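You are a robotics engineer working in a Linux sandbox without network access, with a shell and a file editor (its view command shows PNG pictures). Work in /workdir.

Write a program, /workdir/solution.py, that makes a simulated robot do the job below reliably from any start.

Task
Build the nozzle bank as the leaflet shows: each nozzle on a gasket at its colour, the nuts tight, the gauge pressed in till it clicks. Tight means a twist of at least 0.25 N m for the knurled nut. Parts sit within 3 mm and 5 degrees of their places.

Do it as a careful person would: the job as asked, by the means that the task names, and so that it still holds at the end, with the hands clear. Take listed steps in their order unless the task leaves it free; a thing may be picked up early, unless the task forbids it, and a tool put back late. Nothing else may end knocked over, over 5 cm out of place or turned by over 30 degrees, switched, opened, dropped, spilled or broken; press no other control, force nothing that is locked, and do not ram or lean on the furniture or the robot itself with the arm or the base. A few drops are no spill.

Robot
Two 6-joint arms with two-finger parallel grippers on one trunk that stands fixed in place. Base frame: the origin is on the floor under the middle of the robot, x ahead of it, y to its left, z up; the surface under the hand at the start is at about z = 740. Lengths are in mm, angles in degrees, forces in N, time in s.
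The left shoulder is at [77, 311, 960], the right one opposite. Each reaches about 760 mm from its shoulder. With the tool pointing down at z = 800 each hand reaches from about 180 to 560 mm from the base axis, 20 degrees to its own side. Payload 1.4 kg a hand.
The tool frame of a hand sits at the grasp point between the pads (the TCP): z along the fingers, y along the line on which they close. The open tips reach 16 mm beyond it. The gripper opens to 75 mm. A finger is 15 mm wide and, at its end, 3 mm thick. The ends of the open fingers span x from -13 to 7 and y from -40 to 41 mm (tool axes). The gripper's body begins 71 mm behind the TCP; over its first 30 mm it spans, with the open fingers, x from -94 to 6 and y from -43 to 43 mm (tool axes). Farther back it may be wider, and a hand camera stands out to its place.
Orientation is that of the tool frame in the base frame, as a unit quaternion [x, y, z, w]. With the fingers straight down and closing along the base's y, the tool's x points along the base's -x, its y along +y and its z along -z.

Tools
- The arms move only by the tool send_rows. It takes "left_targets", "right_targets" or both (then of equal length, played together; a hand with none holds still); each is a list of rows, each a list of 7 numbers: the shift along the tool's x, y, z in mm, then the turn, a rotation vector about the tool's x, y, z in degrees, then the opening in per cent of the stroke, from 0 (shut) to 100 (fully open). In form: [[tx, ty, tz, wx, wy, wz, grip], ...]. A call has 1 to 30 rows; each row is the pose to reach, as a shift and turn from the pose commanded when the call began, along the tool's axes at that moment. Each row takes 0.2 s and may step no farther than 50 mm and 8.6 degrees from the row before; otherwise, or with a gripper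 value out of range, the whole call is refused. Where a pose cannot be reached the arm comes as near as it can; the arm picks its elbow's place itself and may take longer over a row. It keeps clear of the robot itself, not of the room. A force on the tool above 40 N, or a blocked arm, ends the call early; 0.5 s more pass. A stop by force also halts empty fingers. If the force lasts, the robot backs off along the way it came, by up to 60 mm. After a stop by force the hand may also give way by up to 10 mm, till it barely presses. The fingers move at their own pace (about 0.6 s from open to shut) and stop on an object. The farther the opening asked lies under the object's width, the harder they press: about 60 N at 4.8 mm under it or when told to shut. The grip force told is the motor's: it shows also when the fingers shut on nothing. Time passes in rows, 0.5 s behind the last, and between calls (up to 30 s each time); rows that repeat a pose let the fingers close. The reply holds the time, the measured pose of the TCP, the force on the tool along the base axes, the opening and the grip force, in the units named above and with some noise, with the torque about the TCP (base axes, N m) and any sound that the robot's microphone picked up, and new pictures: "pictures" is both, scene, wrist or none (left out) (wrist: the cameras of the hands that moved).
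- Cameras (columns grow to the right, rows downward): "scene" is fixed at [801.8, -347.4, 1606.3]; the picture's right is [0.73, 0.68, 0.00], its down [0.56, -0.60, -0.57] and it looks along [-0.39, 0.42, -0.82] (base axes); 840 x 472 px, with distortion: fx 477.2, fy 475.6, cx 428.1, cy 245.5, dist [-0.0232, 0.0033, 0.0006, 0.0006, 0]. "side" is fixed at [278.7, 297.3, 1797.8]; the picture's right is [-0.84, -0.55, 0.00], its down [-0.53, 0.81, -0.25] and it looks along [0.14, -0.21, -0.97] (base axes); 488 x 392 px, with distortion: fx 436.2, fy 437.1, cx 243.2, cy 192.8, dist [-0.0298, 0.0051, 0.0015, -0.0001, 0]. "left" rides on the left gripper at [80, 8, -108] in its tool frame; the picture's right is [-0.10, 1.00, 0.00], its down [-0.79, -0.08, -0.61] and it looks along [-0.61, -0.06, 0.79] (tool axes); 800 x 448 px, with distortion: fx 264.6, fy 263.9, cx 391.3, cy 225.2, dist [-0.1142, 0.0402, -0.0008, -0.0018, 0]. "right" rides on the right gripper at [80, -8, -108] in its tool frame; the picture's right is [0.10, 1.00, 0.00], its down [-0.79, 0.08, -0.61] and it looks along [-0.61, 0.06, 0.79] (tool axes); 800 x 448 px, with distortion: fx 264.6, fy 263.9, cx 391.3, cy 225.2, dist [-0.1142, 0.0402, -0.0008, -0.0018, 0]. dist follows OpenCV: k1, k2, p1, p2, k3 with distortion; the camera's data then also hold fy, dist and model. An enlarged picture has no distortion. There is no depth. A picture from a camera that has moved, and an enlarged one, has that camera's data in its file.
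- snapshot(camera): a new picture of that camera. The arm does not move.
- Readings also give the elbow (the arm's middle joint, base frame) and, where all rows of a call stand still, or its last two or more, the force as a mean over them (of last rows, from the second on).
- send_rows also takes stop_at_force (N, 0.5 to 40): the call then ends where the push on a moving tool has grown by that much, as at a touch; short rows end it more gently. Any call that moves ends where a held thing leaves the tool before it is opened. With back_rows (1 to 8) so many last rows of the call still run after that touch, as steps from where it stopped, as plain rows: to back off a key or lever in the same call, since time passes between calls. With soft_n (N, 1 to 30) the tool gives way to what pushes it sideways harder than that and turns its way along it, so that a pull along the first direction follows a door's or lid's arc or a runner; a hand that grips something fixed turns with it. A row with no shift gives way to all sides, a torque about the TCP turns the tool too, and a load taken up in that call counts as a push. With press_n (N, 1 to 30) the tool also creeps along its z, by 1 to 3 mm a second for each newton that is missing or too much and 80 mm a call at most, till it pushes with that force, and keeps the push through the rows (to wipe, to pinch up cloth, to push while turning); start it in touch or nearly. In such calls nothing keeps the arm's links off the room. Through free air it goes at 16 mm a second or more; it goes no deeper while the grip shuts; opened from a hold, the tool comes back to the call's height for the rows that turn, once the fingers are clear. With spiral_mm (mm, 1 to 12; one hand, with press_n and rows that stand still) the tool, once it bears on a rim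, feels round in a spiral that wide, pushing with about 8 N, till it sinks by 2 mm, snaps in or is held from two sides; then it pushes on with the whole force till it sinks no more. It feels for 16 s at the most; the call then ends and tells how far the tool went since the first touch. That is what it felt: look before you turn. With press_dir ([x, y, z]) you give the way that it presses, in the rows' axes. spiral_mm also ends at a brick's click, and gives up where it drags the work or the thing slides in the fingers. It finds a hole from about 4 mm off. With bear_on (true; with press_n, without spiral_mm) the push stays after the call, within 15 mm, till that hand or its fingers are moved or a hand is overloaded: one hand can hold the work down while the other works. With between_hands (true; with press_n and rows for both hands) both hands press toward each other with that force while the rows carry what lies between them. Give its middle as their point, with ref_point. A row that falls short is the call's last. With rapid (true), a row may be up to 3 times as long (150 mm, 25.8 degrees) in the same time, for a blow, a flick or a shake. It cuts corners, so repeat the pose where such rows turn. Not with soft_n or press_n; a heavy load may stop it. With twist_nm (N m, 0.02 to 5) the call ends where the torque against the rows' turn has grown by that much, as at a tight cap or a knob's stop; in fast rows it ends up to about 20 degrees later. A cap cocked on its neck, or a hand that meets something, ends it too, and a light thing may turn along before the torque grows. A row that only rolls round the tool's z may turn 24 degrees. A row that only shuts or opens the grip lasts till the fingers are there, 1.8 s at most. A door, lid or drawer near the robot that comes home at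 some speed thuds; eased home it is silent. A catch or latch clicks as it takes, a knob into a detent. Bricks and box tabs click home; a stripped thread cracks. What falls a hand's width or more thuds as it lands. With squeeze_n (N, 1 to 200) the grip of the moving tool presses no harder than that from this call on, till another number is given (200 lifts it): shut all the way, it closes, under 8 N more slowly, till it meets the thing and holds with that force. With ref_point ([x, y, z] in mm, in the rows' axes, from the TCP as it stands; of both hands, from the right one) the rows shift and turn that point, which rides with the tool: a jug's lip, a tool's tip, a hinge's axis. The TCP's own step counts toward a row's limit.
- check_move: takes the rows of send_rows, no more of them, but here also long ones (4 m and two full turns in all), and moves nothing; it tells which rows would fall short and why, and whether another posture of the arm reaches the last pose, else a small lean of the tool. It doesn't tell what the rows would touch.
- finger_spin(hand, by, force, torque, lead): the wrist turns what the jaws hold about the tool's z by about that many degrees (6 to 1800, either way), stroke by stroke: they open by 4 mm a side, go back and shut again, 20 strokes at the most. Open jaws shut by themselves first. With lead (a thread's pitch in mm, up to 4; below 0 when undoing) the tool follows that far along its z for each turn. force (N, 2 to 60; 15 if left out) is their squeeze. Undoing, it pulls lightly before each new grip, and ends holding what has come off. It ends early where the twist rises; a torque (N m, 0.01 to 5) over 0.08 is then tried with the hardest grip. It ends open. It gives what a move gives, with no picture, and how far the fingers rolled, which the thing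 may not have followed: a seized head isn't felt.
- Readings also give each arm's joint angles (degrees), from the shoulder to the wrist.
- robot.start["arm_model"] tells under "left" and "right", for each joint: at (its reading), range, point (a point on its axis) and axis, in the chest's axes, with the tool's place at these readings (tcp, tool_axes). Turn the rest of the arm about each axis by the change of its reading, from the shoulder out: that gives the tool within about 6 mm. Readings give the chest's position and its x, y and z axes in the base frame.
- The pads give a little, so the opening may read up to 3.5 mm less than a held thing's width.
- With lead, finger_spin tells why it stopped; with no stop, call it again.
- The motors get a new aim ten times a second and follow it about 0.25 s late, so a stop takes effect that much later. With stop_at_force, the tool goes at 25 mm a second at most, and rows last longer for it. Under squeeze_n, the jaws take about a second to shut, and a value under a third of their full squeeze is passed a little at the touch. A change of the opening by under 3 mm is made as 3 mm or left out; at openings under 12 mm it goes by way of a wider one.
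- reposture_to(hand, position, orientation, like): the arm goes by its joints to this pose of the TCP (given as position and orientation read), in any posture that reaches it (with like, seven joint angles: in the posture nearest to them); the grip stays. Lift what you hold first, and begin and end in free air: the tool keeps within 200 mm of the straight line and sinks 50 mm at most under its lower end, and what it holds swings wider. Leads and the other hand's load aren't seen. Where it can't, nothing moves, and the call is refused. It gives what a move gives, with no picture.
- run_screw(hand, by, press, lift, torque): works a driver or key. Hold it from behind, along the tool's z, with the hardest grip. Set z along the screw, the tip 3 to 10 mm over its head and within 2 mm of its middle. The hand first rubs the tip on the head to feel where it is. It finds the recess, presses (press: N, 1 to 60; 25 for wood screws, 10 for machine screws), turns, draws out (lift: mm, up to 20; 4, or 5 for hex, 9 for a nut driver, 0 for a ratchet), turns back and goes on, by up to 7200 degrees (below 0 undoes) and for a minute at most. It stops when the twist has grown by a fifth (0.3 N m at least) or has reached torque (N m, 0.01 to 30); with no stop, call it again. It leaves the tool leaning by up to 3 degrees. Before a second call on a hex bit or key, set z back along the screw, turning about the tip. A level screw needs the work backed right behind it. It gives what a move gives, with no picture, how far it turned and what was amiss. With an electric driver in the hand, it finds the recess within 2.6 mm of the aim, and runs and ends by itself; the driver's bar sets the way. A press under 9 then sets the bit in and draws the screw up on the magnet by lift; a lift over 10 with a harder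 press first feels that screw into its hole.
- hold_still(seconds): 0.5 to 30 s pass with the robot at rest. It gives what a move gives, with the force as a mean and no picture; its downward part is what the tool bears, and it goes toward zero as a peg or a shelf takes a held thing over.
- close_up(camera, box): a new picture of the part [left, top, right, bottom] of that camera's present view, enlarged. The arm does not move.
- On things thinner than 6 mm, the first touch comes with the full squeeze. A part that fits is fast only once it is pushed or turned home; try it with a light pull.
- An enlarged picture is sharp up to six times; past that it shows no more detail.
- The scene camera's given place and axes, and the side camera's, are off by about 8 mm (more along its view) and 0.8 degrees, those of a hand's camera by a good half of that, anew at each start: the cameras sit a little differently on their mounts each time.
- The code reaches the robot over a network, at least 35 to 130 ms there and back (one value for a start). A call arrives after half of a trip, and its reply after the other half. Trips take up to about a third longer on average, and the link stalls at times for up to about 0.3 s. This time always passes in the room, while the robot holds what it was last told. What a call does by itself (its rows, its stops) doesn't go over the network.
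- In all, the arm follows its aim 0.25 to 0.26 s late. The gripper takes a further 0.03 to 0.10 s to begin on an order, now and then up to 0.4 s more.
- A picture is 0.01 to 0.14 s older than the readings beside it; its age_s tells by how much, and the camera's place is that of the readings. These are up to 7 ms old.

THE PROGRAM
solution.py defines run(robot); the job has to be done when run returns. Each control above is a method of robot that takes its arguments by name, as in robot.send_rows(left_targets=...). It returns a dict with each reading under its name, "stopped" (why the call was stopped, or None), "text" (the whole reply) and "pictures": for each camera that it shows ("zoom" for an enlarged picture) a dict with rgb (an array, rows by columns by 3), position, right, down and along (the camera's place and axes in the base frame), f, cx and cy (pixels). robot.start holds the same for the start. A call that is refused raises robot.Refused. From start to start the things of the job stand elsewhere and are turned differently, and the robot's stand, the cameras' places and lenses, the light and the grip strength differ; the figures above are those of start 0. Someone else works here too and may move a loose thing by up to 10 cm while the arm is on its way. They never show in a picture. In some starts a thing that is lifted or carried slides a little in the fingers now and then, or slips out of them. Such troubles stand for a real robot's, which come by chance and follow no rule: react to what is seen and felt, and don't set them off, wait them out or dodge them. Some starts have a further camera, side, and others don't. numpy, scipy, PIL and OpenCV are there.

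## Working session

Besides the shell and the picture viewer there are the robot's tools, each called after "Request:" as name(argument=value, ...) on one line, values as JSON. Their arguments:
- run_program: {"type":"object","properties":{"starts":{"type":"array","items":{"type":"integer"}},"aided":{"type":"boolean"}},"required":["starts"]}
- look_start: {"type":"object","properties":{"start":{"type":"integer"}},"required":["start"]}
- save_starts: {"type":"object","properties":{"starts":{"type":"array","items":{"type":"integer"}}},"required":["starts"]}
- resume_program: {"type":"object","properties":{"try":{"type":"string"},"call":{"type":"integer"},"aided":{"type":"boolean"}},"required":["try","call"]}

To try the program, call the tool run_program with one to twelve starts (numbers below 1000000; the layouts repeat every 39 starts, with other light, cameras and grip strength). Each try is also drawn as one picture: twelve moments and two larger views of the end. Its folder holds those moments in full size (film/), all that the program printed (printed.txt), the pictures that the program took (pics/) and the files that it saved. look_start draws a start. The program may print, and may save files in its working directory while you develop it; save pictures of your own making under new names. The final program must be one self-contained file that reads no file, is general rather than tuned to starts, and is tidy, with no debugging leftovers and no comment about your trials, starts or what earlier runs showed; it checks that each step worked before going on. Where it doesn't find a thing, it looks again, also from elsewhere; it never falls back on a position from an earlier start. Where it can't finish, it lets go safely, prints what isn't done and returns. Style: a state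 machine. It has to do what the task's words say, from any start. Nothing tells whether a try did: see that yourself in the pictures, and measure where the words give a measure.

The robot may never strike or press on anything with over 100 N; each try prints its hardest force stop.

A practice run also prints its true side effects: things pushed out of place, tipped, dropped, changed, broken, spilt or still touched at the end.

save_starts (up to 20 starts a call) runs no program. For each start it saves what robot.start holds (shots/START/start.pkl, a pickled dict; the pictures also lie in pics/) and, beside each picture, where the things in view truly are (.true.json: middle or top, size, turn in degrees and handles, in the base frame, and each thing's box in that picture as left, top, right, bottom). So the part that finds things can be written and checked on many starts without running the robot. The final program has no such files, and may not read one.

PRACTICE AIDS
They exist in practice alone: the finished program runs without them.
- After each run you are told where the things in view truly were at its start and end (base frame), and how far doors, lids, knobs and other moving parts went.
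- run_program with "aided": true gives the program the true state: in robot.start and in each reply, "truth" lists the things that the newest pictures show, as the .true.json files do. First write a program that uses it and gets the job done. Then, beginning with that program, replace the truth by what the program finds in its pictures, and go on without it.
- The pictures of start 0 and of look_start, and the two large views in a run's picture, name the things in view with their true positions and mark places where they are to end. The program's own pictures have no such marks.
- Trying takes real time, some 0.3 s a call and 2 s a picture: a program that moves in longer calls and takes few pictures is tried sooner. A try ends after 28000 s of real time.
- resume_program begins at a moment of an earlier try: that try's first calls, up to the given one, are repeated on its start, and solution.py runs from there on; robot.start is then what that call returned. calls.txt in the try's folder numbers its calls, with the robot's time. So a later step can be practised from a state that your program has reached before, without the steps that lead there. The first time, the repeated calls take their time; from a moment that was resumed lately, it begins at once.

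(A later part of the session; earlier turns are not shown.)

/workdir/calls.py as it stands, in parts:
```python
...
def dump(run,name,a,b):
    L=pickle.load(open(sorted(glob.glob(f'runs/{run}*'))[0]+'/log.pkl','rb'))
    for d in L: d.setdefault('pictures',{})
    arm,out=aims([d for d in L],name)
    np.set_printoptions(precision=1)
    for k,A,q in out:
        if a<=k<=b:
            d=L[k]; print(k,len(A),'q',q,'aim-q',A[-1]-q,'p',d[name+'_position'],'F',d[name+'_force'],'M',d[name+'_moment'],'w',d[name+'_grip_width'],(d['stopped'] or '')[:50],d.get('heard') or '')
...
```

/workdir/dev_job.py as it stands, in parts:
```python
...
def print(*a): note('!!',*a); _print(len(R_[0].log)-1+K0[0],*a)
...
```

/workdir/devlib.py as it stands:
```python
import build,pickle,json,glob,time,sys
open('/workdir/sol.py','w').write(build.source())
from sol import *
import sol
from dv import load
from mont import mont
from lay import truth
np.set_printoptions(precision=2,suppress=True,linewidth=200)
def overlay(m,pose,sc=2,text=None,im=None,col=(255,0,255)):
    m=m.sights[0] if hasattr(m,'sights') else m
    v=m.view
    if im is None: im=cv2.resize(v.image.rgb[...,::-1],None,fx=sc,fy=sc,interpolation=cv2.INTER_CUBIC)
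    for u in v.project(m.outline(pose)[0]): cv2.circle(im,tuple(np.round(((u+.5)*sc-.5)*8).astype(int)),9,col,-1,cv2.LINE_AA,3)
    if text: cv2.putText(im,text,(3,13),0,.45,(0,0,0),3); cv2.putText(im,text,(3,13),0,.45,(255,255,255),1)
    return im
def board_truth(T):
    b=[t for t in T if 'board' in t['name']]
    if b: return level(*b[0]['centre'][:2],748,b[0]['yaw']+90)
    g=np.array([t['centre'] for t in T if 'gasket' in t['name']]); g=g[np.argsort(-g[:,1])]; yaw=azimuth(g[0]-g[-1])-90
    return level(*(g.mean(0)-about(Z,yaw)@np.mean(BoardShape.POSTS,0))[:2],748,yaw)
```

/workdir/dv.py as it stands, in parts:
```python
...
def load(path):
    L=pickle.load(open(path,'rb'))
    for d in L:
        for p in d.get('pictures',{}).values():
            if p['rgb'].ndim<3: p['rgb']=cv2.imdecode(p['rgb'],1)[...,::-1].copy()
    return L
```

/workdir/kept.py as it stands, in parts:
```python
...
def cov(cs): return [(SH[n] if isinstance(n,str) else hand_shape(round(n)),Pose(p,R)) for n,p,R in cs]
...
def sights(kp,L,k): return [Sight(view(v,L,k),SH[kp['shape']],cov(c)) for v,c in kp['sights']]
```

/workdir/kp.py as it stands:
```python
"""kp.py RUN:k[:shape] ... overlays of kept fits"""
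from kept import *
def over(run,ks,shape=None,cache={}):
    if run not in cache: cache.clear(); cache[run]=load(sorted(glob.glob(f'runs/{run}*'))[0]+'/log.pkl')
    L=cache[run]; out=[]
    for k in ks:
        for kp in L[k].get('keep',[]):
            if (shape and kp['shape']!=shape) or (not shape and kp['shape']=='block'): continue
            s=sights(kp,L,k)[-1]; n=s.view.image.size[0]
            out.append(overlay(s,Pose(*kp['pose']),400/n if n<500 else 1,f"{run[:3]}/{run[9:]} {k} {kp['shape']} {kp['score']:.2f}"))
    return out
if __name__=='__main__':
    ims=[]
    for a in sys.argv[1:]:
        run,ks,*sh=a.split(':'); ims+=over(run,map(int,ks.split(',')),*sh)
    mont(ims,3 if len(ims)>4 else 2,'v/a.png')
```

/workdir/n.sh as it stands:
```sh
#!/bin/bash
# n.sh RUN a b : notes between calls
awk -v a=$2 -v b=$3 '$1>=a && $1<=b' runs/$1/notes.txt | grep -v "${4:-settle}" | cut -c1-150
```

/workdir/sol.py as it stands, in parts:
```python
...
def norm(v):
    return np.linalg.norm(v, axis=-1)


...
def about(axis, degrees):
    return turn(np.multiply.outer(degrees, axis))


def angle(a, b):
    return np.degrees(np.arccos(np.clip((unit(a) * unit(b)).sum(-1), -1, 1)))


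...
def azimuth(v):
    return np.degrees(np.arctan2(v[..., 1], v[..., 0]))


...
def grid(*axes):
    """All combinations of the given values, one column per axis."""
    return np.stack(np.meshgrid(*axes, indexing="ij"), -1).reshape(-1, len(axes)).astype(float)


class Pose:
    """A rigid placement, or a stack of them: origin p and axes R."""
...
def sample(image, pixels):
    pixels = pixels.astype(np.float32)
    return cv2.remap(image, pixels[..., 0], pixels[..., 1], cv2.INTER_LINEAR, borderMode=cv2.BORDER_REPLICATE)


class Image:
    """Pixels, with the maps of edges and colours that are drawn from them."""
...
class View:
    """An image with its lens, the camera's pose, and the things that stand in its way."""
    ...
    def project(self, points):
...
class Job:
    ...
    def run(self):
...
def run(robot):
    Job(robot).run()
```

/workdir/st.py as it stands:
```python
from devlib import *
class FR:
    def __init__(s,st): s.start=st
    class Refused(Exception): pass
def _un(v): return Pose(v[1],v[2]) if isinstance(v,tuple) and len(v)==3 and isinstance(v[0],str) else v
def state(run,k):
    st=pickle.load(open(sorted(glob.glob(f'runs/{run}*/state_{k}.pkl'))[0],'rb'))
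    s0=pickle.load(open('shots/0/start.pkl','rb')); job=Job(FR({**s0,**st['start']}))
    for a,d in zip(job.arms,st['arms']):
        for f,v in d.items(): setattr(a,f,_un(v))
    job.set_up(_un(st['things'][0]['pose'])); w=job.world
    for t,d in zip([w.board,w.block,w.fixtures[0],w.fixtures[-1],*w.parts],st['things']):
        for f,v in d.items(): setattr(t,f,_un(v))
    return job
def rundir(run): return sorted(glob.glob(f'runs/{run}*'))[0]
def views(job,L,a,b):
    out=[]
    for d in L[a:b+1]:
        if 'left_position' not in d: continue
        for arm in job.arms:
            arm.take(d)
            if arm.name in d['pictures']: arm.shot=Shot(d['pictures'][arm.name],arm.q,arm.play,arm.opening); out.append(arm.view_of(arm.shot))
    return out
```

View /workdir/v/a.png

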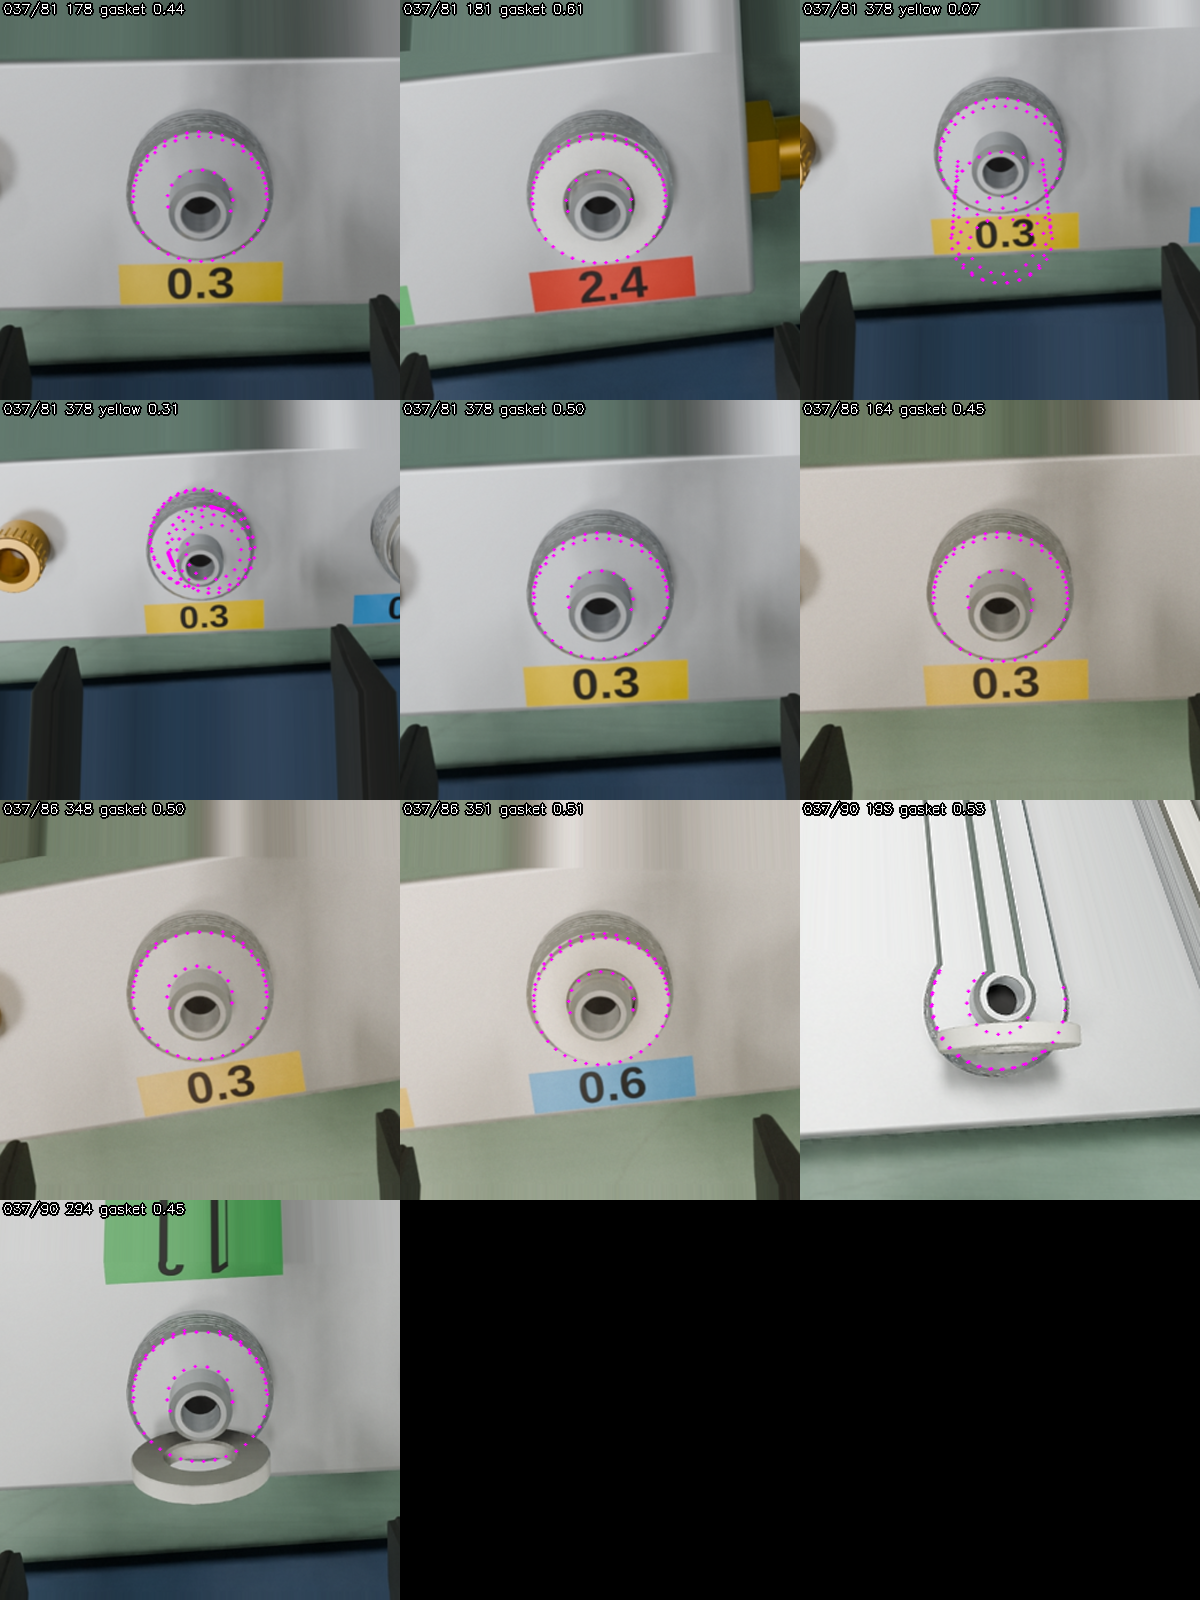

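```bash
cd /workdir && cat kept.py dev_rec.py; ls runs | awk -F_ '{print $1}' | uniq -c | tail -22 | tr '\n' ' '; grep -l creaminess t*.py; nproc
```

```text
from devlib import *
SH={'gasket':GASKET,'nut':NUT,'gauge':GAUGE,'beam':BEAM,'board':STOCKED_BOARD,**NOZZLES,'block':BLOCK}
def cov(cs): return [(SH[n] if isinstance(n,str) else hand_shape(round(n)),Pose(p,R)) for n,p,R in cs]
def view(d,L,k):
    if d['rgb'] is None:
        want='zoom' if d['dist'] is None else None
        for j in (k,k-1,k-2):
            ps=[p for c,p in L[j].get('pictures',{}).items() if (c=='zoom')==(want=='zoom')]
            if ps: rgb=ps[0]['rgb']; break
    else: rgb=cv2.imdecode(d['rgb'],1)
    if 'whole' in d: return Crop(view(d['whole'],L,k),Image(rgb),d['focal'],d['centre'],Pose(*d['cam']))
    return View(Image(rgb),d['focal'],d['centre'],d['dist'],Pose(*d['cam']),cov(d['covers']))
def sights(kp,L,k): return [Sight(view(v,L,k),SH[kp['shape']],cov(c)) for v,c in kp['sights']]
# ---- development recorder
import pickle, time
np.set_printoptions(precision=1,suppress=True,linewidth=220)
class Recorder:
    def __init__(s,robot):
        s._f=open('log.tmp','wb'); s._n=0; s._r=robot; s.start=robot.start; s.Refused=robot.Refused; s.log=[]; s.truth=robot.start.get('truth'); s._add('start',{},robot.start)
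    def _add(s,name,kw,r):
        d={a:b for a,b in r.items() if a!='pictures'}
        d['pictures']={c:{a:(cv2.imencode('.png',b[...,::-1])[1] if a=='rgb' else b) for a,b in p.items()} for c,p in r.get('pictures',{}).items()}
        d['call']=name; d['kw']=kw; s._flush(); s.log.append(d)
        if r.get('truth'): s.truth=r['truth']
    def __getattr__(s,name):
        def call(**kw):
            try: r=getattr(s._r,name)(**kw)
            except s.Refused as e: s.log.append(dict(call=name,kw=kw,refused=str(e))); raise
            s._add(name,kw,r); s.ms=(getattr(s,'ms',[]) if 'ms' in vars(s) else [])[-6:]+[max((r.get(a+'_moment',[0]*3)[2] for a in ('left','right')),key=abs)]; s.peak=s.ms[:-2]; return r
        return call
    def _flush(s):
        while s._n<len(s.log): pickle.dump(s.log[s._n],s._f); s.log[s._n]=None; s._n+=1
    def save(s):
        import os
        s._flush(); s._f.close(); f=open('log.tmp','rb'); pickle.dump([pickle.load(f) for _ in range(s._n)],open('log.pkl','wb')); os.remove('log.tmp')
      1 016       1 017       1 018       4 019       8 020       8 021       1 022       8 023       1 024       1 025       8 026       1 027       8 028       1 029       1 030       8 031       1 032       1 033      12 034       1 035       1 036      12 037 2
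```

```bash
cd /workdir && ./n.sh 037_start86 560 1050 | grep -v "fit block" | head -120
```

```text
560 DROP nut [-20.4 -30.2   0. ]
564   shut 0.0 28.0
564 !! Setback: the nut is not in the fingers
564 RECOVER nut
568 SURVEY 
606   fit beam 0.63 0.80 [-0.4 -1.1 -0.8  0.  -0.   0.4]
606   missing [] [9, 9]
606 INSPECT nut
610   fit yellow 0.55 0.91 [ 0.5  0.2 -0.5  0.1 -2.   0. ]
610   sits yellow nozzle yellow True False
613   fit blue 0.63 1.00 [ 0.1  0.3  1.   0.3 -0.9 -0. ]
613   sits blue nozzle blue True False
616   fit nut 0.66 0.84 [-0.   0.4  5.5 -0.2 -2.  -0. ]
616   sits nut green True False
616   fit green 0.60 0.66 [ 0.1  0.3  1.7  0.  -1.3 -0. ]
616   sits green nozzle green True False
619   fit nut 0.68 0.83 [ 0.4  0.5  4.4  0.5 -2.1 -0. ]
619   sits nut red True False
619   fit red 0.60 0.66 [ 0.4 -0.2  0.9 -0.1 -1.4  0. ]
619   sits red nozzle red True False
619 PICK nut
620   grip 15.5  [224.   21.6 750.5] 0 blk [-38.5  84.8   8.9]
622   fit nut 0.61 1.00 [ 2.2  1.3  0.1  2.2  0.2 -0. ]
625   round right nut 0 [-0.8 -0.  -0.1]
627   shut 40.0 21.3
628 FIT nut
631   fit nut 0.54 1.00 [-1.5  0.3 -0.1  0.2 -0.3 -0.1]
635   height 57.2
641   height 91.2
644   height 57.2
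653   height 61.0
660   height 93.9
666   height 59.0
671   height 57.5
672   insert blue False [ 0.9 -0.4 62.5]
675   fit nut 0.57 1.00 [-0.1  0.2 -1.1 -0.5  0.6 -0. ]
680   height 57.6
686   height 56.6
695   height 62.5
700   height 62.9
702   height 60.4
712   height 61.3
717   height 60.1
718   insert blue False [ 0.3 -0.9 62.3]
718 !! Setback: the nut does not go on
718 RECOVER nut
722   fit nut 0.50 1.00 [ 1.2 -0.4  1.7  0.7  7.5  0.1]
727   fit nut 0.60 1.00 [-1.   0.1  0.7  0.4 -2.2 -0. ]
729 PICK nut
729   grip 15.5  [ 351.9 -193.6  750.5] 0 blk [-269.4  -16.6   10.3]
731   fit nut 0.63 1.00 [-1.4 -0.5  0.8 -0.2 -1.5 -0. ]
736   round right nut 0 [-1.6  0.1  0.2]
738   shut 40.3 21.3
739 FIT nut
742   fit nut 0.49 1.00 [-1.6  0.2 -0.1  0.4 -1.8 -0.1]
749   height 57.7
752   height 91.0
755   height 55.9
757   height 55.9
760   height 55.5
767   height 90.7
772   height 54.0
773   insert blue False [ 0.1 -0.2 62.9]
776   fit nut 0.51 1.00 [-0.9  0.5 -4.9 -1.3 -2.9 -0.1]
783   height 58.7
791   height 58.5
796   height 58.6
800   height 97.2
808   height 62.0
813   height 62.6
818   height 60.0
819   insert blue False [ 0.1 -0.7 61. ]
819 !! Setback: the nut does not go on
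819 RECOVER nut
823   fit nut 0.52 1.00 [-1.7 -0.4  2.5  0.2 -3.9  0. ]
828   fit nut 0.65 1.00 [ 0.4  0.   1.3 -0.6 -1.6 -0. ]
830 SURVEY 
868   fit beam 0.63 0.64 [-0.7 -0.9 -0.6  0.  -0.   0.3]
868   missing [] [9, 9]
868 INSPECT nut
872   fit yellow 0.56 0.91 [ 0.5 -0.  -1.  -0.  -2.4  0. ]
872   sits yellow nozzle yellow True False
876   fit blue 0.66 1.00 [ 0.3 -0.1  2.  -0.2 -0.  -0. ]
876   sits blue nozzle blue True False
880   fit nut 0.55 0.83 [0.1 0.6 4.6 0.4 0.3 0. ]
880   sits nut green True False
880   fit green 0.61 0.66 [ 0.1  0.5  1.9 -0.1 -1.1  0. ]
880   sits green nozzle green True False
883   fit nut 0.67 0.83 [-0.   0.5  4.6  0.4 -2.3 -0. ]
883   sits nut red True False
883   fit red 0.59 0.66 [ 0.1 -0.1  0.9 -0.1 -1.4 -0. ]
883   sits red nozzle red True False
883 PICK nut
884   grip 15.5  [ 356.5 -192.4  750.5] 0 blk [-268.1  -18.7   10.9]
886   fit nut 0.62 1.00 [ 1.   0.4  0.8 -0.3 -2.6 -0. ]
890   round right nut 0 [-1.  -0.3 -1.3]
892   shut 40.0 22.9
893 FIT nut
896   fit nut 0.56 1.00 [-0.4  0.4 -0.2 -0.2 -0.4 -0. ]
903   height 58.5
910   height 58.8
919   height 58.8
924   height 58.9
933   height 58.7
942   height 92.8
947   height 58.8
948   insert blue False [ 0.9  1.5 67.5]
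951   fit nut 0.56 1.00 [ 1.3  0.2 -0.8 -0.5  5.   0. ]
955   height 58.9
957   height 59.0
966   height 59.1
974   height 93.7
980   height 58.6
986   height 58.5
991   height 93.6
992   insert blue False [ 0.6 -0.2 65.6]
992 !! Setback: the nut does not go on
992 RECOVER nut
996   fit nut 0.48 1.00 [ 1.6 -0.6 -1.5  1.9  6.4 -0.4]
1001   fit nut 0.56 1.00 [-0.9  0.3  0.5 -0.7 -1.1  0. ]
```

```bash
cd /workdir && python3 - <<'E'
from kept import *
L=load('runs/037_start86/log.pkl')
print([t for t in L[622]['truth'] if 'nut' in str(t.get('name'))][:2])
E
python3 kp.py 037_start86:622,631,731,742 037_start86:533,540,542,545,548,551 ; ./n.sh 037_start86 520 560 | grep -v "fit block"; ./n.sh 037_start92 660 880 | grep -v "fit block\|sits\|height" ; ./n.sh 037_start100 812 1280 | grep -E "PICK|grip|insert|!!|SET_DOWN"
```

```text
[{'name': 'knurled nut', 'centre': [293.0, 130.0, 798.0], 'size': [41.0, 41.0, 21.0], 'yaw': -81.0, 'tilt': 0, 'foot_top_z': [788.0, 809.0]}, {'name': 'knurled nut', 'centre': [285.0, 200.0, 798.0], 'size': [41.0, 41.0, 21.0], 'yaw': 153.0, 'tilt': 0, 'foot_top_z': [788.0, 809.0]}]
523   fit nut 0.69 0.83 [ 0.5  0.5  4.5  0.3 -1.8  0. ]
523   sits nut red True False
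523   fit red 0.60 0.65 [ 0.6 -0.2  0.7 -0.3 -1.   0. ]
523   sits red nozzle red True False
523 PICK nut
524   grip 15.5  [ 450.5 -199.   758.5] 0 blk [-286.9 -113.3   19.3]
526   fit nut 0.66 1.00 [ 0.1  0.2  0.3  0.4 -2.5  0. ]
529   round right nut 12 [-1.2 -0.3 -0.4]
531   shut 40.6 22.0
532 FIT nut
535   fit nut 0.64 1.00 [ 0.   0.2  1.7  0.1  0.1 -0. ]
540   height 49.4
540   insert green True [-0.2 -0.1  1.9]
545   fit nut 0.57 0.84 [ 0.1  0.4  4.9  0.2 -2.5 -0. ]
545   sits nut green True False
545   fit green 0.61 0.64 [ 0.2  0.3  1.4 -0.  -1.5  0. ]
545   sits green nozzle green True False
545 PICK nut
545   grip 15.5  [ 556.8 -211.4  758.5] 0 blk [-313.9 -216.    19.8]
547   fit nut 0.63 1.00 [-0.1  0.8  1.7 -3.  -0.8 -0. ]
556   round right nut 0 [-0.3  1.5  2.6]
558   shut 40.6 21.5
559 FIT nut
560 DROP nut [-20.4 -30.2   0. ]
660   shut 0.0 38.6
660 !! Setback: the nut is not in the fingers
660 RECOVER nut
664 SURVEY 
702   fit beam 0.70 0.63 [-9.  -0.3  1.1  0.   0.   0.1]
702   missing [] [9, 9]
702 INSPECT nut
705   fit yellow 0.56 1.00 [-0.2  0.1  2.  -0.1 -1.3 -0. ]
709   fit blue 0.56 1.00 [ 0.8  0.3  1.2 -0.3 -2.4  0. ]
712   fit green 0.57 0.91 [ 0.5  0.  -0.6 -0.7 -2.4  0. ]
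715   fit nut 0.59 0.83 [ 0.   0.3  3.8 -1.2 -0.9  0. ]
715   fit red 0.57 0.64 [ 0.2  0.3  0.4 -0.3 -1.8 -0. ]
715 PICK nut
716   grip 15.5  [458.6 -39.4 763.6] 10 blk [  -8.7 -146.1   25. ]
718   fit nut 0.53 1.00 [ 0.1 -1.   2.7 -9.   4.1  0. ]
718 !! Setback: the right arm does not reach that far
718 RECOVER nut
720 PICK nut
721   grip 15.5  [459.4 -38.7 765.9] 19 blk [  -8.  -146.8   27.3]
723   fit nut 0.53 1.00 [ 1.  -0.7 -0.9  2.   1.   0. ]
723 !! Setback: the left arm does not reach that far
723 RECOVER nut
725 SURVEY 
762   fit beam 0.71 0.55 [-8.5 -0.2  1.6 -0.   0.   0.1]
762   missing [] [9, 9]
762 INSPECT nut
765   fit yellow 0.57 1.00 [-0.1  0.2  1.8  0.  -0.6  0. ]
769   fit blue 0.59 1.00 [-0.   0.2  1.7 -0.4 -0.8 -0. ]
772   fit green 0.56 1.00 [ 0.4  0.1 -0.  -0.7 -1.8 -0. ]
775   fit nut 0.58 0.83 [ 0.1 -0.   4.1 -1.9 -0.6  0. ]
775   fit red 0.56 0.66 [ 0.2  0.3  0.9 -0.3 -1.5  0. ]
775 PICK nut
776   grip 15.5  [459.4 -39.1 762.6] 10 blk [  -8.4 -146.5   23.1]
778   fit nut 0.54 1.00 [-1.2  0.   2.1 -1.9  1.2  0. ]
783   round right nut 13 [-1.7 -1.4 -2.8]
785   shut 40.6 24.3
786 FIT nut
789   fit nut 0.50 1.00 [-1.5  0.1 -0.4  0.5  2.1 -0.3]
814   insert green True [-0.2  0.6  5.2]
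819   fit nut 0.34 0.82 [-0.1  0.2  8.3 -1.2  1.3 -0. ]
819   fit nut 0.59 0.84 [ -1.    0.4 -33.5  -0.1  -0.6  -0. ]
819   fit green 0.60 0.48 [ 0.1  0.2  0.3 -0.5 -1.   0. ]
819 !! Setback: the nut does not sit on its place
819 RECOVER nut
821 PICK nut
822   grip 15.5  [316.   47.8 811.3] 1 blk [57.9  5.5 70. ]
824   fit nut 0.70 0.85 [ 0.6 -2.4 -1.3  1.  -2.1 -0. ]
826   round left nut 1 [-0.4 -0.9  0.2]
828   shut 40.0 23.4
830 FIT nut
833   fit nut 0.55 1.00 [-0.1  0.2  0.3  0.   2.2 -0. ]
870   insert green True [-2.  -0.7  1.3]
875   fit nut 0.35 0.80 [-0.2 -0.1  7.1  0.6  3.4  0. ]
875   fit nut 0.64 0.90 [ -0.6  -0.8 -33.2  -0.8  -1.7   0. ]
875   fit green 0.54 0.50 [ 0.7 -0.2  0.8 -0.3 -2.1 -0. ]
875 !! Setback: the nut does not sit on its place
875 RECOVER nut
877 FINISH nut
878 !! Not done: put on the nut at the green port; put on the nut at the blue port; put on the nut at the yellow port; tighten the nut at the red port
812 !! Setback: the nut is not in the fingers
867 PICK nut
867   grip 15.5  [330.2 -33.3 796.3] 91 blk [94.5 12.9 55.3]
877 SET_DOWN nut
884 PICK nut
884   grip 15.5  [451.  303.3 758.6] 0 blk [-256.2   83.9   19.4]
929   insert red False [ 3.2  2.2 68.3]
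979   insert red False [ 1.7  0.4 67.3]
979 !! Setback: the nut does not go on
990 PICK nut
990   grip 15.5  [460.7 298.3 758.5] 0 blk [-250.4   94.2   18.3]
1000 !! Setback: the left arm was stopped: stopped in row 9 (left hand): the held thing left the tool; the commanded pose is now the measured one
1054 PICK nut
1054   grip 15.5  [468.5 256.5 758.5] 0 blk [-212.9  107.6   17.5]
1103   insert red False [ 2.1 -0.6 64.4]
1147   insert red False [ 2.4  0.9 64.2]
1147 !! Setback: the nut does not go on
1159 PICK nut
1159   grip 15.5  [454.9 299.8 758.5] 0 blk [-252.6   87.7   17.5]
1219   insert red False [ 0.4  0.6 62.6]
1263   insert red False [-1.4  0.2 61. ]
1263 !! Setback: the nut does not go on
1275 !! Not done: put on the nut at the red port; tighten the nut at the yellow port; tighten the nut at the blue port; tighten the nut at the green p
```

View /workdir/v/a.png

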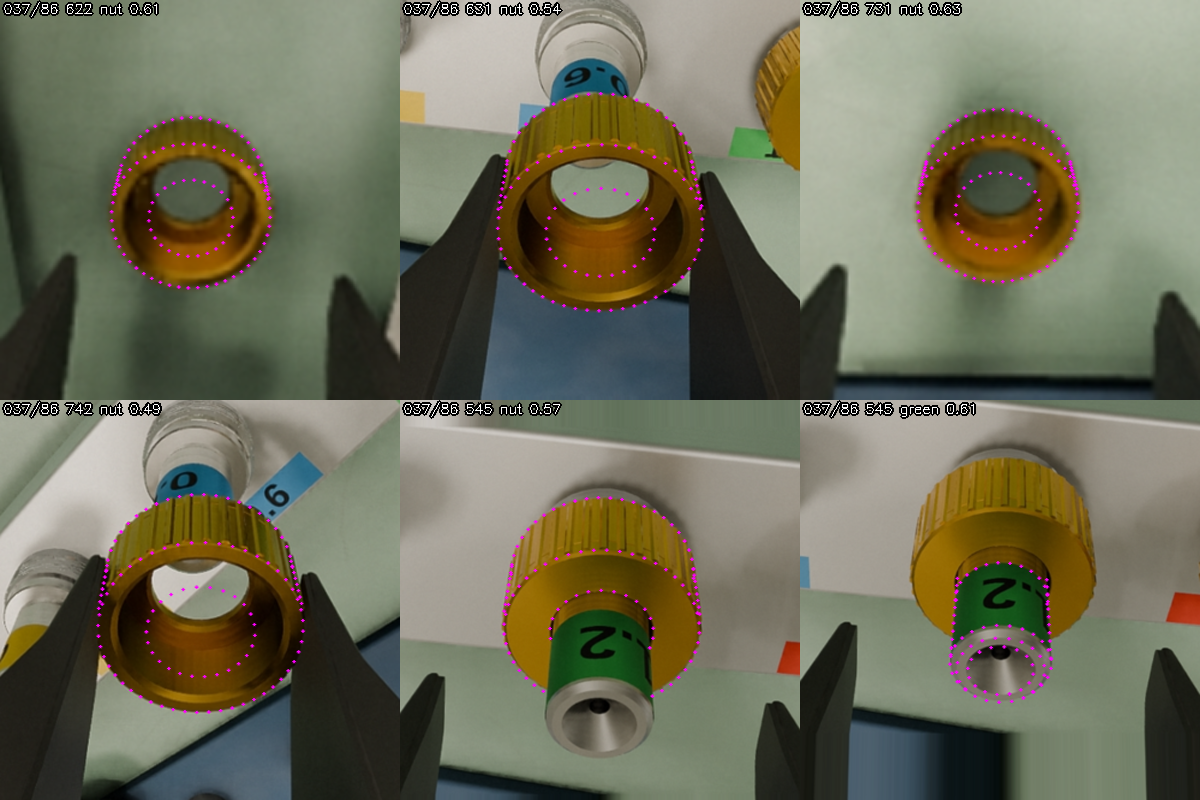

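```bash
cd /workdir && cat > t65.py <<'E'
"""collect gasket-seat and nut fits with truth"""
from kept import *
import sys,pickle
def grab(run):
    L=load(run+'/log.pkl'); G=[];N=[]
    for k,d in enumerate(L):
        for kp in d.get('keep',[]):
            if kp['shape'] not in('gasket','nut'): continue
            seat=kp['spread'][0]==0.25
            if kp['shape']=='gasket' and not seat: continue
            if kp['shape']=='nut' and seat: continue
            s=sights(kp,L,k)[-1]; v=s.view
            tr=next((L[j]['truth'] for j in (k,k-1,k-2) if L[j].get('truth')),[])
            P=Pose(*kp['pose']); blk=[x for x in d['keep'] if x['shape']=='block']
            want='gasket' if kp['shape']=='gasket' else 'nut'
            near=[(t['centre'],t['tilt']) for t in tr if want in t['name']]
            rec=dict(run=run[5:],k=k,rgb=v.image.rgb,focal=v.focal,centre=v.centre,cam=(v.camera.p,v.camera.R),pose=kp['pose'],guess=kp['guess'],score=kp['score'],spread=kp['spread'],
                     covers=kp['sights'][-1][1],vcovers=kp['sights'][-1][0].get('whole',{}).get('covers',[]),truth=near,block=blk[-1]['pose'] if blk else None,
                     tblock=[t for t in tr if 'block' in t['name']],tool={a:d.get(a+'_position') for a in('left','right')})
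            (G if want=='gasket' else N).append(rec)
    return G,N
if __name__=='__main__':
    from multiprocessing import Pool
    runs=sorted(glob.glob('runs/037*')+glob.glob('runs/034*')+glob.glob('runs/031*'))
    with Pool(2) as p: R=p.map(grab,runs,1)
    pickle.dump(([g for r in R for g in r[0]],[n for r in R for n in r[1]]),open('t65.pkl','wb')); print(sum(len(r[0]) for r in R),sum(len(r[1]) for r in R))
E
time python3 t65.py
```

```text
287 245
real	0m25.452s
user	0m43.082s
sys	0m2.953s
```

```bash
cd /workdir && cat t63.py; cat t61.py | head -40; ./n.sh 037_start97 301 475 | grep -v "fit block\|sits"; ./n.sh 037_start83 500 810 | grep -v "fit block"
```

```text
from st import *
for a in sys.argv[1:]:
    run,k=a.split(':'); job=state(run,int(k)); w=job.world; job.choose(); job.plan_part(); t=job.transfer; p=job.part
    ih=t.take.inverse()@p.pose
    print(a,p.name,p.middle,t.grip.point,'lean',azimuth(-ih.axis[[2,0]]).round(),'cost',t.cost,bool(t.seat),'tilt',180-t.take.tilt,180-t.put.tilt,t.arm.name)
from t9 import *
def case(s,kind,k,tilt,tw,c):
    W,A=world(s); P=Planner(W,A); st,bl=P.stations()[0]; W.block.pose=st
    for p in bl: p.pose=None
    groups=dict(gasket=W.gaskets,nozzle=W.nozzles,nut=W.nuts,gauge=[W.gauge])
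    for kk,g in groups.items():
        if kk==kind: break
        for p,port in zip(g,PORT_X): p.port=port; p.pose=Seat(port,p.shape).pose(W.block)
    p=groups[kind][k]; p.pose=W.rest(p.shape,np.array(c,float),tilt,tw); out=[]; t0=time.time()
    for _ in range(5):
        t=P.next_transfer(p,Seat(list(PORT_X)[k],p.shape))
        if t: out.append('OK'); break
        t=P.nudge(p)
        if not t: out.append('NONE'); break
        d=t.put.p-t.take.p; out.append(f'{azimuth(d):.0f} {t.arm.name[0]} yaw{wrap(t.take.yaw-180):.0f} t{180-t.take.tilt:.0f}'); p.pose=W.rest(p.shape,p.middle+d*55/70,tilt,tw)
    print(s,kind,c,out,'%.0fs'%(time.time()-t0),flush=True)
C=[(0,'nozzle',2,97,-113,[269,17,752]),(0,'nozzle',0,97,12,[242,-24,752]),(2,'nozzle',2,97,65,[301,182,752]),(3,'nozzle',2,97,-54,[255,14,752]),(2,'nozzle',0,97,-137,[217,-72,752]),(0,'nut',0,0,0,[259,4,750]),(3,'nut',0,90,71,[253,164,760]),(2,'nut',0,0,0,[252,60,750]),(1,'nut',0,90,3,[255,-4,760]),(3,'nut',0,90,-135,[253,153,760]),(3,'gasket',0,0,0,[260,14,742]),(3,'gauge',0,53,30,[250,14,752])]
for c in C[int(sys.argv[1])::2]: case(*c)
301   shut 0.0 0.0
301 !! Setback: the green nozzle is not in the fingers
301 RECOVER green nozzle
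305 SURVEY 
342   fit beam 0.61 0.63 [11.8 -0.  -0.   0.  -0.   0. ]
380   missing [] [9, 9]
380 INSPECT green nozzle
384   fit yellow 0.58 1.00 [-0.1  0.5  1.8 -0.3 -0.7  0. ]
387   fit blue 0.54 1.00 [ 0.1 -0.   1.5  0.3 -1.3  0. ]
390   fit gasket 0.56 0.92 [ 0.1 -0.2 -1.   0.4  0.4  0. ]
394   fit gasket 0.67 0.92 [ 0.3 -0.3 -0.7  0.5  0.2 -0. ]
394 PICK green nozzle
394   grip 17.0  [368.  -32.6 757.3] 88 blk [25.4 53.4 17.3]
396   fit green 0.57 0.51 [-1.1  0.3  2.6 -0.1  0.   2.3]
399   round right green nozzle 8 [-0.5  1.  -0.8]
401   shut 19.5 17.1
402 SET_DOWN green nozzle
404   fit green 0.51 1.00 [ -2.8   0.2   8.1  -0.2 -12.2  -0.2]
409   fit green 0.56 1.00 [-2.6 -0.8 -0.8  0.9  0.   0.3]
409 PICK green nozzle
409   grip 30.0  [ 345.8 -364.   752.3] 97 blk [356.9  34.2  12.3]
410 !! Setback: the right arm was stopped: stopped in row 10 (right hand): the arm was blocked; the commanded pose is now the measured one
410 RECOVER green nozzle
412 PICK green nozzle
412   grip 30.0  [ 345.8 -364.   752.3] 97 blk [356.9  34.2  12.3]
413 !! Setback: the right arm was stopped: stopped in row 4 (right hand): the arm was blocked (hand on something outside); the commanded pose is now t
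413 RECOVER green nozzle
415 SURVEY 
453   fit beam 0.53 0.78 [11.5  0.  -0.7  0.  -0.  -0. ]
453   missing [] [9, 9]
453 INSPECT green nozzle
457   fit yellow 0.59 1.00 [-0.2  0.5  1.9 -0.3 -0.7  0. ]
460   fit blue 0.54 1.00 [ 0.2 -0.1  1.4  0.1 -1.4  0. ]
463   fit gasket 0.56 0.92 [ 0.  -0.2 -0.8  0.9  0.7  0. ]
467   fit gasket 0.67 0.90 [ 0.3 -0.3 -0.8  0.2  0.2  0. ]
467 PICK green nozzle
467   grip 17.0  [ 344.6 -362.8  752.4] 97 blk [355.8  33.1  12.2]
468 !! Setback: the right arm was stopped: stopped in row 23 (right hand): the arm was blocked; the commanded pose is now the measured one
468 RECOVER green nozzle
470 PICK green nozzle
470   grip 30.0  [ 344.6 -362.8  752.4] 97 blk [355.8  33.1  12.2]
471 !! Setback: the right arm was stopped: stopped in row 3 (right hand): the arm was blocked; the commanded pose is now the measured one
471 RECOVER green nozzle
473 FINISH green nozzle
474 !! Not done: put on the green nozzle at the green port; put on the red nozzle at the red port; put on the nut at the yellow port; put on the nut a
500   shut 40.6 21.8
501 FIT nut
502 DROP nut [ 25.2 -14.6   0. ]
506   shut 0.0 29.6
506 !! Setback: the nut is not in the fingers
506 RECOVER nut
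510 SURVEY 
548   fit beam 0.70 0.59 [14.  -0.7  0.6 -0.  -0.   0.3]
548   missing [] [9, 9]
548 INSPECT nut
552   fit nut 0.67 0.84 [-0.4  0.6  5.5  0.2 -1.9  0. ]
552   sits nut yellow True False
552   fit yellow 0.57 0.66 [-0.3  0.4  1.4  0.1 -0.1 -0. ]
552   sits yellow nozzle yellow True False
555   fit blue 0.58 1.00 [ 0.2  0.2  2.  -0.1 -1.   0. ]
555   sits blue nozzle blue True False
559   fit green 0.55 1.00 [ 0.1 -0.3  1.1  0.4 -1.3  0. ]
559   sits green nozzle green True False
562   fit red 0.62 1.00 [-0.4  0.6  0.6  0.5 -0.6  0. ]
562   sits red nozzle red True False
562 PICK nut
562   grip 15.5  [431.2 -72.1 757.9] 21 blk [ 47.5 114.5  17. ]
564   fit nut 0.52 1.00 [ 2.2  1.1  0.9  1.7 -5.2  0.6]
567   round right nut 9 [-0.9 -0.3 -0.7]
569   shut 40.6 21.9
570 FIT nut
573   fit nut 0.60 1.00 [0.7 0.4 0.8 0.8 3.4 0.1]
581   height 48.1
581   insert blue True [-0.8  1.3  0.6]
586   fit nut 0.68 0.86 [-0.2  0.1  5.8 -0.1 -1.8 -0. ]
586   sits nut blue True False
586   fit blue 0.64 0.66 [-0.3  0.4  1.9  0.2 -0.7  0. ]
586   sits blue nozzle blue True False
586 PICK nut
586   grip 15.5  [ 650.1 -234.   758.5] 0 blk [207.4 335.8  18.9]
588   fit nut 0.61 1.00 [-0.3 -1.3 -0.   1.5 -0.8 -0. ]
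598   round right nut 30 [ 0.3 -0.4 -1.8]
600   shut 40.2 22.5
601 FIT nut
602 DROP nut [33.6 30.4  0. ]
606   shut 0.0 20.8
606 !! Setback: the nut is not in the fingers
606 RECOVER nut
610 SURVEY 
648   fit beam 0.65 0.81 [13.3 -0.8 -1.   0.  -0.   0.3]
648   missing [] [9, 9]
648 INSPECT nut
652   fit nut 0.53 0.84 [-0.3  0.7  4.8  0.3  0.2  0. ]
652   sits nut yellow True False
652   fit yellow 0.57 0.66 [-0.3  0.5  1.5  0.  -0.2  0. ]
652   sits yellow nozzle yellow True False
655   fit nut 0.65 0.84 [-0.3  0.1  5.5 -1.  -1.5  0. ]
655   sits nut blue True False
655   fit blue 0.58 0.66 [-0.2  0.6  1.8  0.1 -0.5  0. ]
655   sits blue nozzle blue True False
659   fit green 0.57 1.00 [-0.  -0.2  1.6  0.4 -1.3  0. ]
659   sits green nozzle green True False
662   fit red 0.55 1.00 [ 0.1  0.5  0.6  0.5 -1.1 -0. ]
662   sits red nozzle red True False
662 PICK nut
662   grip 15.5  [392.6 -69.1 750.5] 0 blk [44.8 75.7  9.5]
664   fit nut 0.62 1.00 [ 0.6  3.1  1.2 -0.4 -2.2 -0. ]
666   round right nut 0 [ 0.4  0.7 -0. ]
668   shut 39.9 21.9
669 FIT nut
672   fit nut 0.50 1.00 [-0.4  0.1 -1.   0.9 -1.2  0. ]
677   height 60.5
679   height 55.6
681   height 60.1
683   height 55.4
685   height 59.9
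687   height 60.1
694   height 55.2
695   insert green False [ 0.5 -0.8 63.5]
698   fit nut 0.59 1.00 [ 3.2  0.3 -1.3 -1.1 12.9  0.2]
702   height 53.1
704   height 53.1
710   height 53.0
710   insert green True [ 1.1 -2.1  5.5]
715   fit nut 0.35 0.82 [ 0.3 -0.4  4.2 -1.3  0.   0. ]
715   sits nut green False False
715   fit nut 0.51 0.83 [ -4.6  -1.9 -37.1   0.1   6.5   0. ]
715   fit green 0.02 0.63 [-0.2  0.1  6.8 -0.2  0.7  0. ]
715   sits green nozzle green False False
715   fit green 0.29 0.51 [ -1.8  -1.1  -0.8  -0.1 -29.5  -0. ]
715 !! Setback: the green nozzle does not sit on its place
715 RECOVER nut
717 SURVEY 
755   fit beam 0.76 0.67 [13.3 -0.8 -0.4  0.  -0.   0.3]
793   missing ['green nozzle', 'nut'] [9, 9]
793 INSPECT nut
797   fit nut 0.68 0.79 [-0.3  0.7  5.5  0.2 -2.   0. ]
797   sits nut yellow True False
797   fit nut 0.68 0.79 [-0.3  0.7  5.5  0.2 -2.   0. ]
797   sits nut yellow True False
797   fit yellow 0.55 0.66 [-0.3  0.5  1.4  0.1 -0.2 -0. ]
797   sits yellow nozzle yellow True False
800   fit nut 0.68 0.84 [-0.2  0.7  6.   0.9 -1.8 -0. ]
800   sits nut blue True False
800   fit blue 0.59 0.66 [-0.3  0.6  2.1  0.1 -0.6 -0. ]
800   sits blue nozzle blue True False
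804   fit green 0.06 0.81 [ 0.   0.9 -5.3  2.2 -0.7  0. ]
804   sits green nozzle green False False
804   fit green 0.37 0.95 [ -0.9  -3.4  -1.7  -1.4 -23.9   0.3]
804   fit gasket 0.24 1.00 [ 0.3  0.2  6.4  1.5 -0.1 -0. ]
804   sits gasket green False False
804   fit gasket 0.40 0.71 [-1.5  1.  -5.9  8.5 33.9  1.5]
804 !! Setback: a part has left the green port
804 RECOVER nut
806 SURVEY 
```

```bash
cd /workdir && cat > t66.py <<'E'
from kept import *
import pickle
G,N=pickle.load(open('t65.pkl','rb'))
def V(r): return View(Image(r['rgb']),r['focal'],r['centre'],None,Pose(*r['cam']),cov(r['vcovers']))
def label(r):
    g=np.array(r['guess'][0]); d=[(norm((np.array(c)-g)[:2]),c[2],t) for c,t in r['truth']]
    d=min(d,default=(99,0,0)); return d[0]<12 and abs(d[1]-792)<1.5 and d[2]<5,d
if __name__=='__main__':
    ims=[];rows=[]
    for r in G:
        ok,d=label(r); v=V(r); P=Pose(*r['guess'])
        xs=np.arange(-20,20,0.25); yaw=azimuth(v.camera.p-P.p)
        pts=(Pose(P.p+3.5*Z,about(Z,yaw)))(grid(xs,xs,[0])); im=sample(v.image.rgb,v.project(pts).reshape(len(xs),len(xs),2))
        im=im.copy(); cv2.putText(im,f"{r['run'][1:3]}/{r['run'][9:]} {r['k']} {int(ok)} {angle(v.camera.p-P.p,Z):.0f}",(2,12),0,0.4,(255,0,0),1)
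        rows.append((ok,im))
    print(sum(not o for o,_ in rows),len(rows))
    bad=[im for o,im in rows if not o]; good=[im for o,im in rows if o][::6]
    ims=(bad[:32]+good)[:64]
    while len(ims)%8: ims.append(ims[0]*0)
    cv2.imwrite('v/a.png',np.vstack([np.hstack(ims[i:i+8]) for i in range(0,len(ims),8)])[...,::-1])
E
python3 t66.py
```

```text
86 287
```

View /workdir/v/a.png

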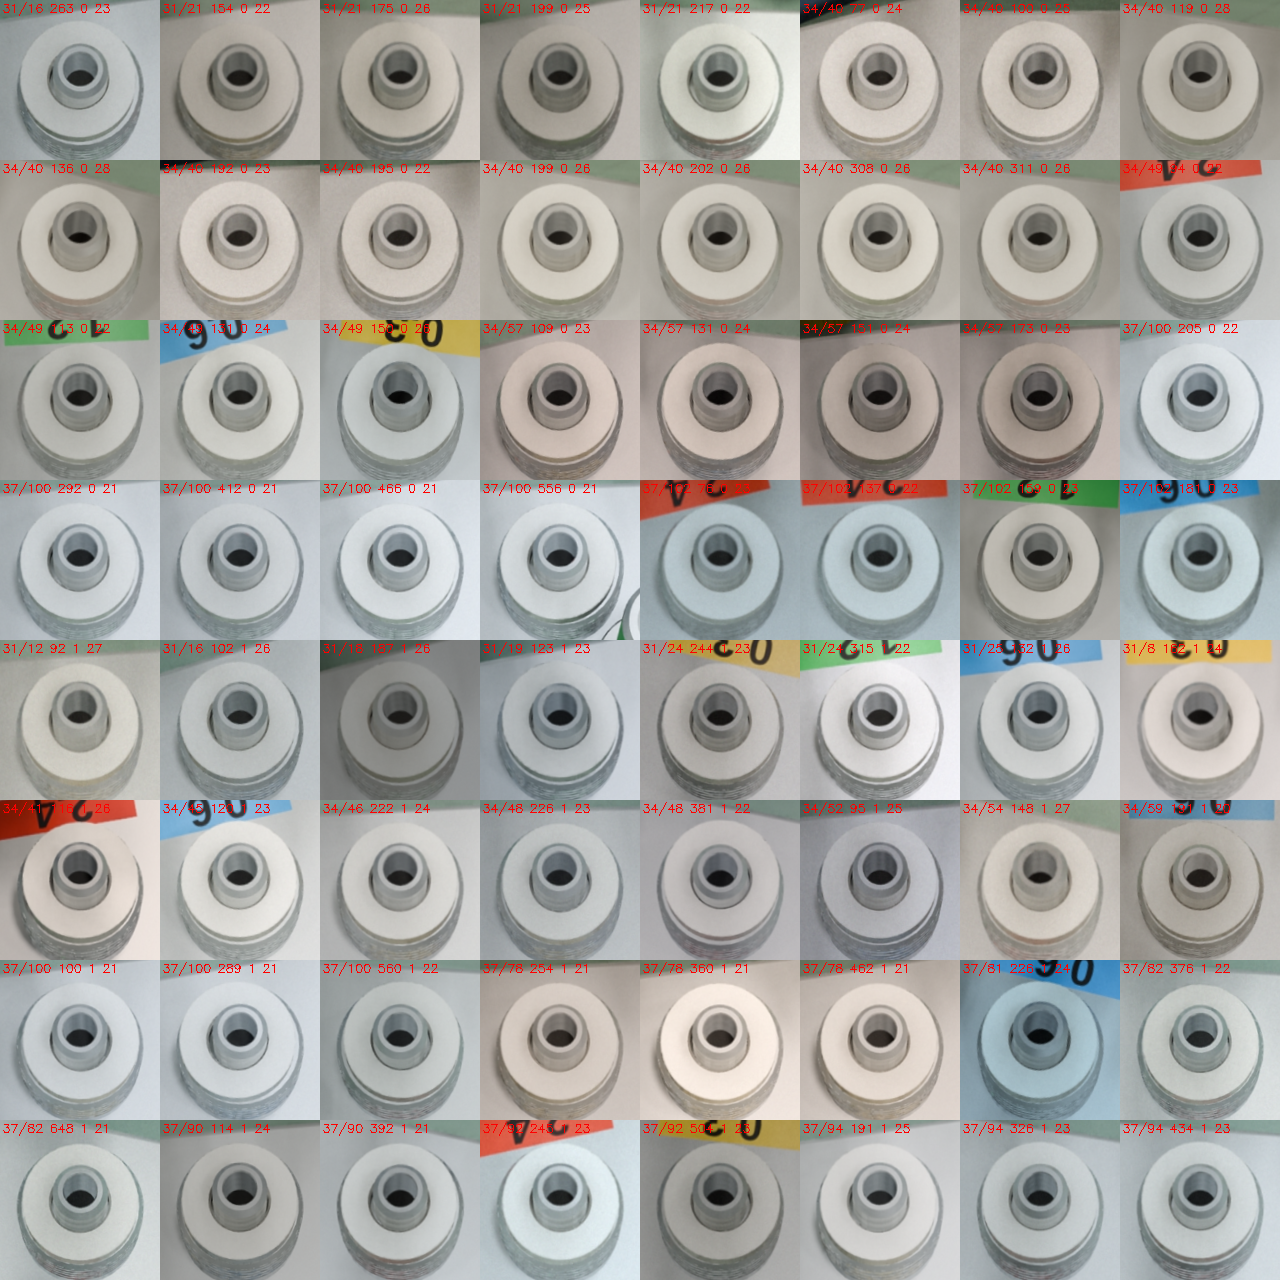

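```bash
cd /workdir && sed -i 's/d\[0\]<12/d[0]<26/; s/\[::6\]/[::12]/' t66.py && python3 t66.py
```

```text
37 287
```

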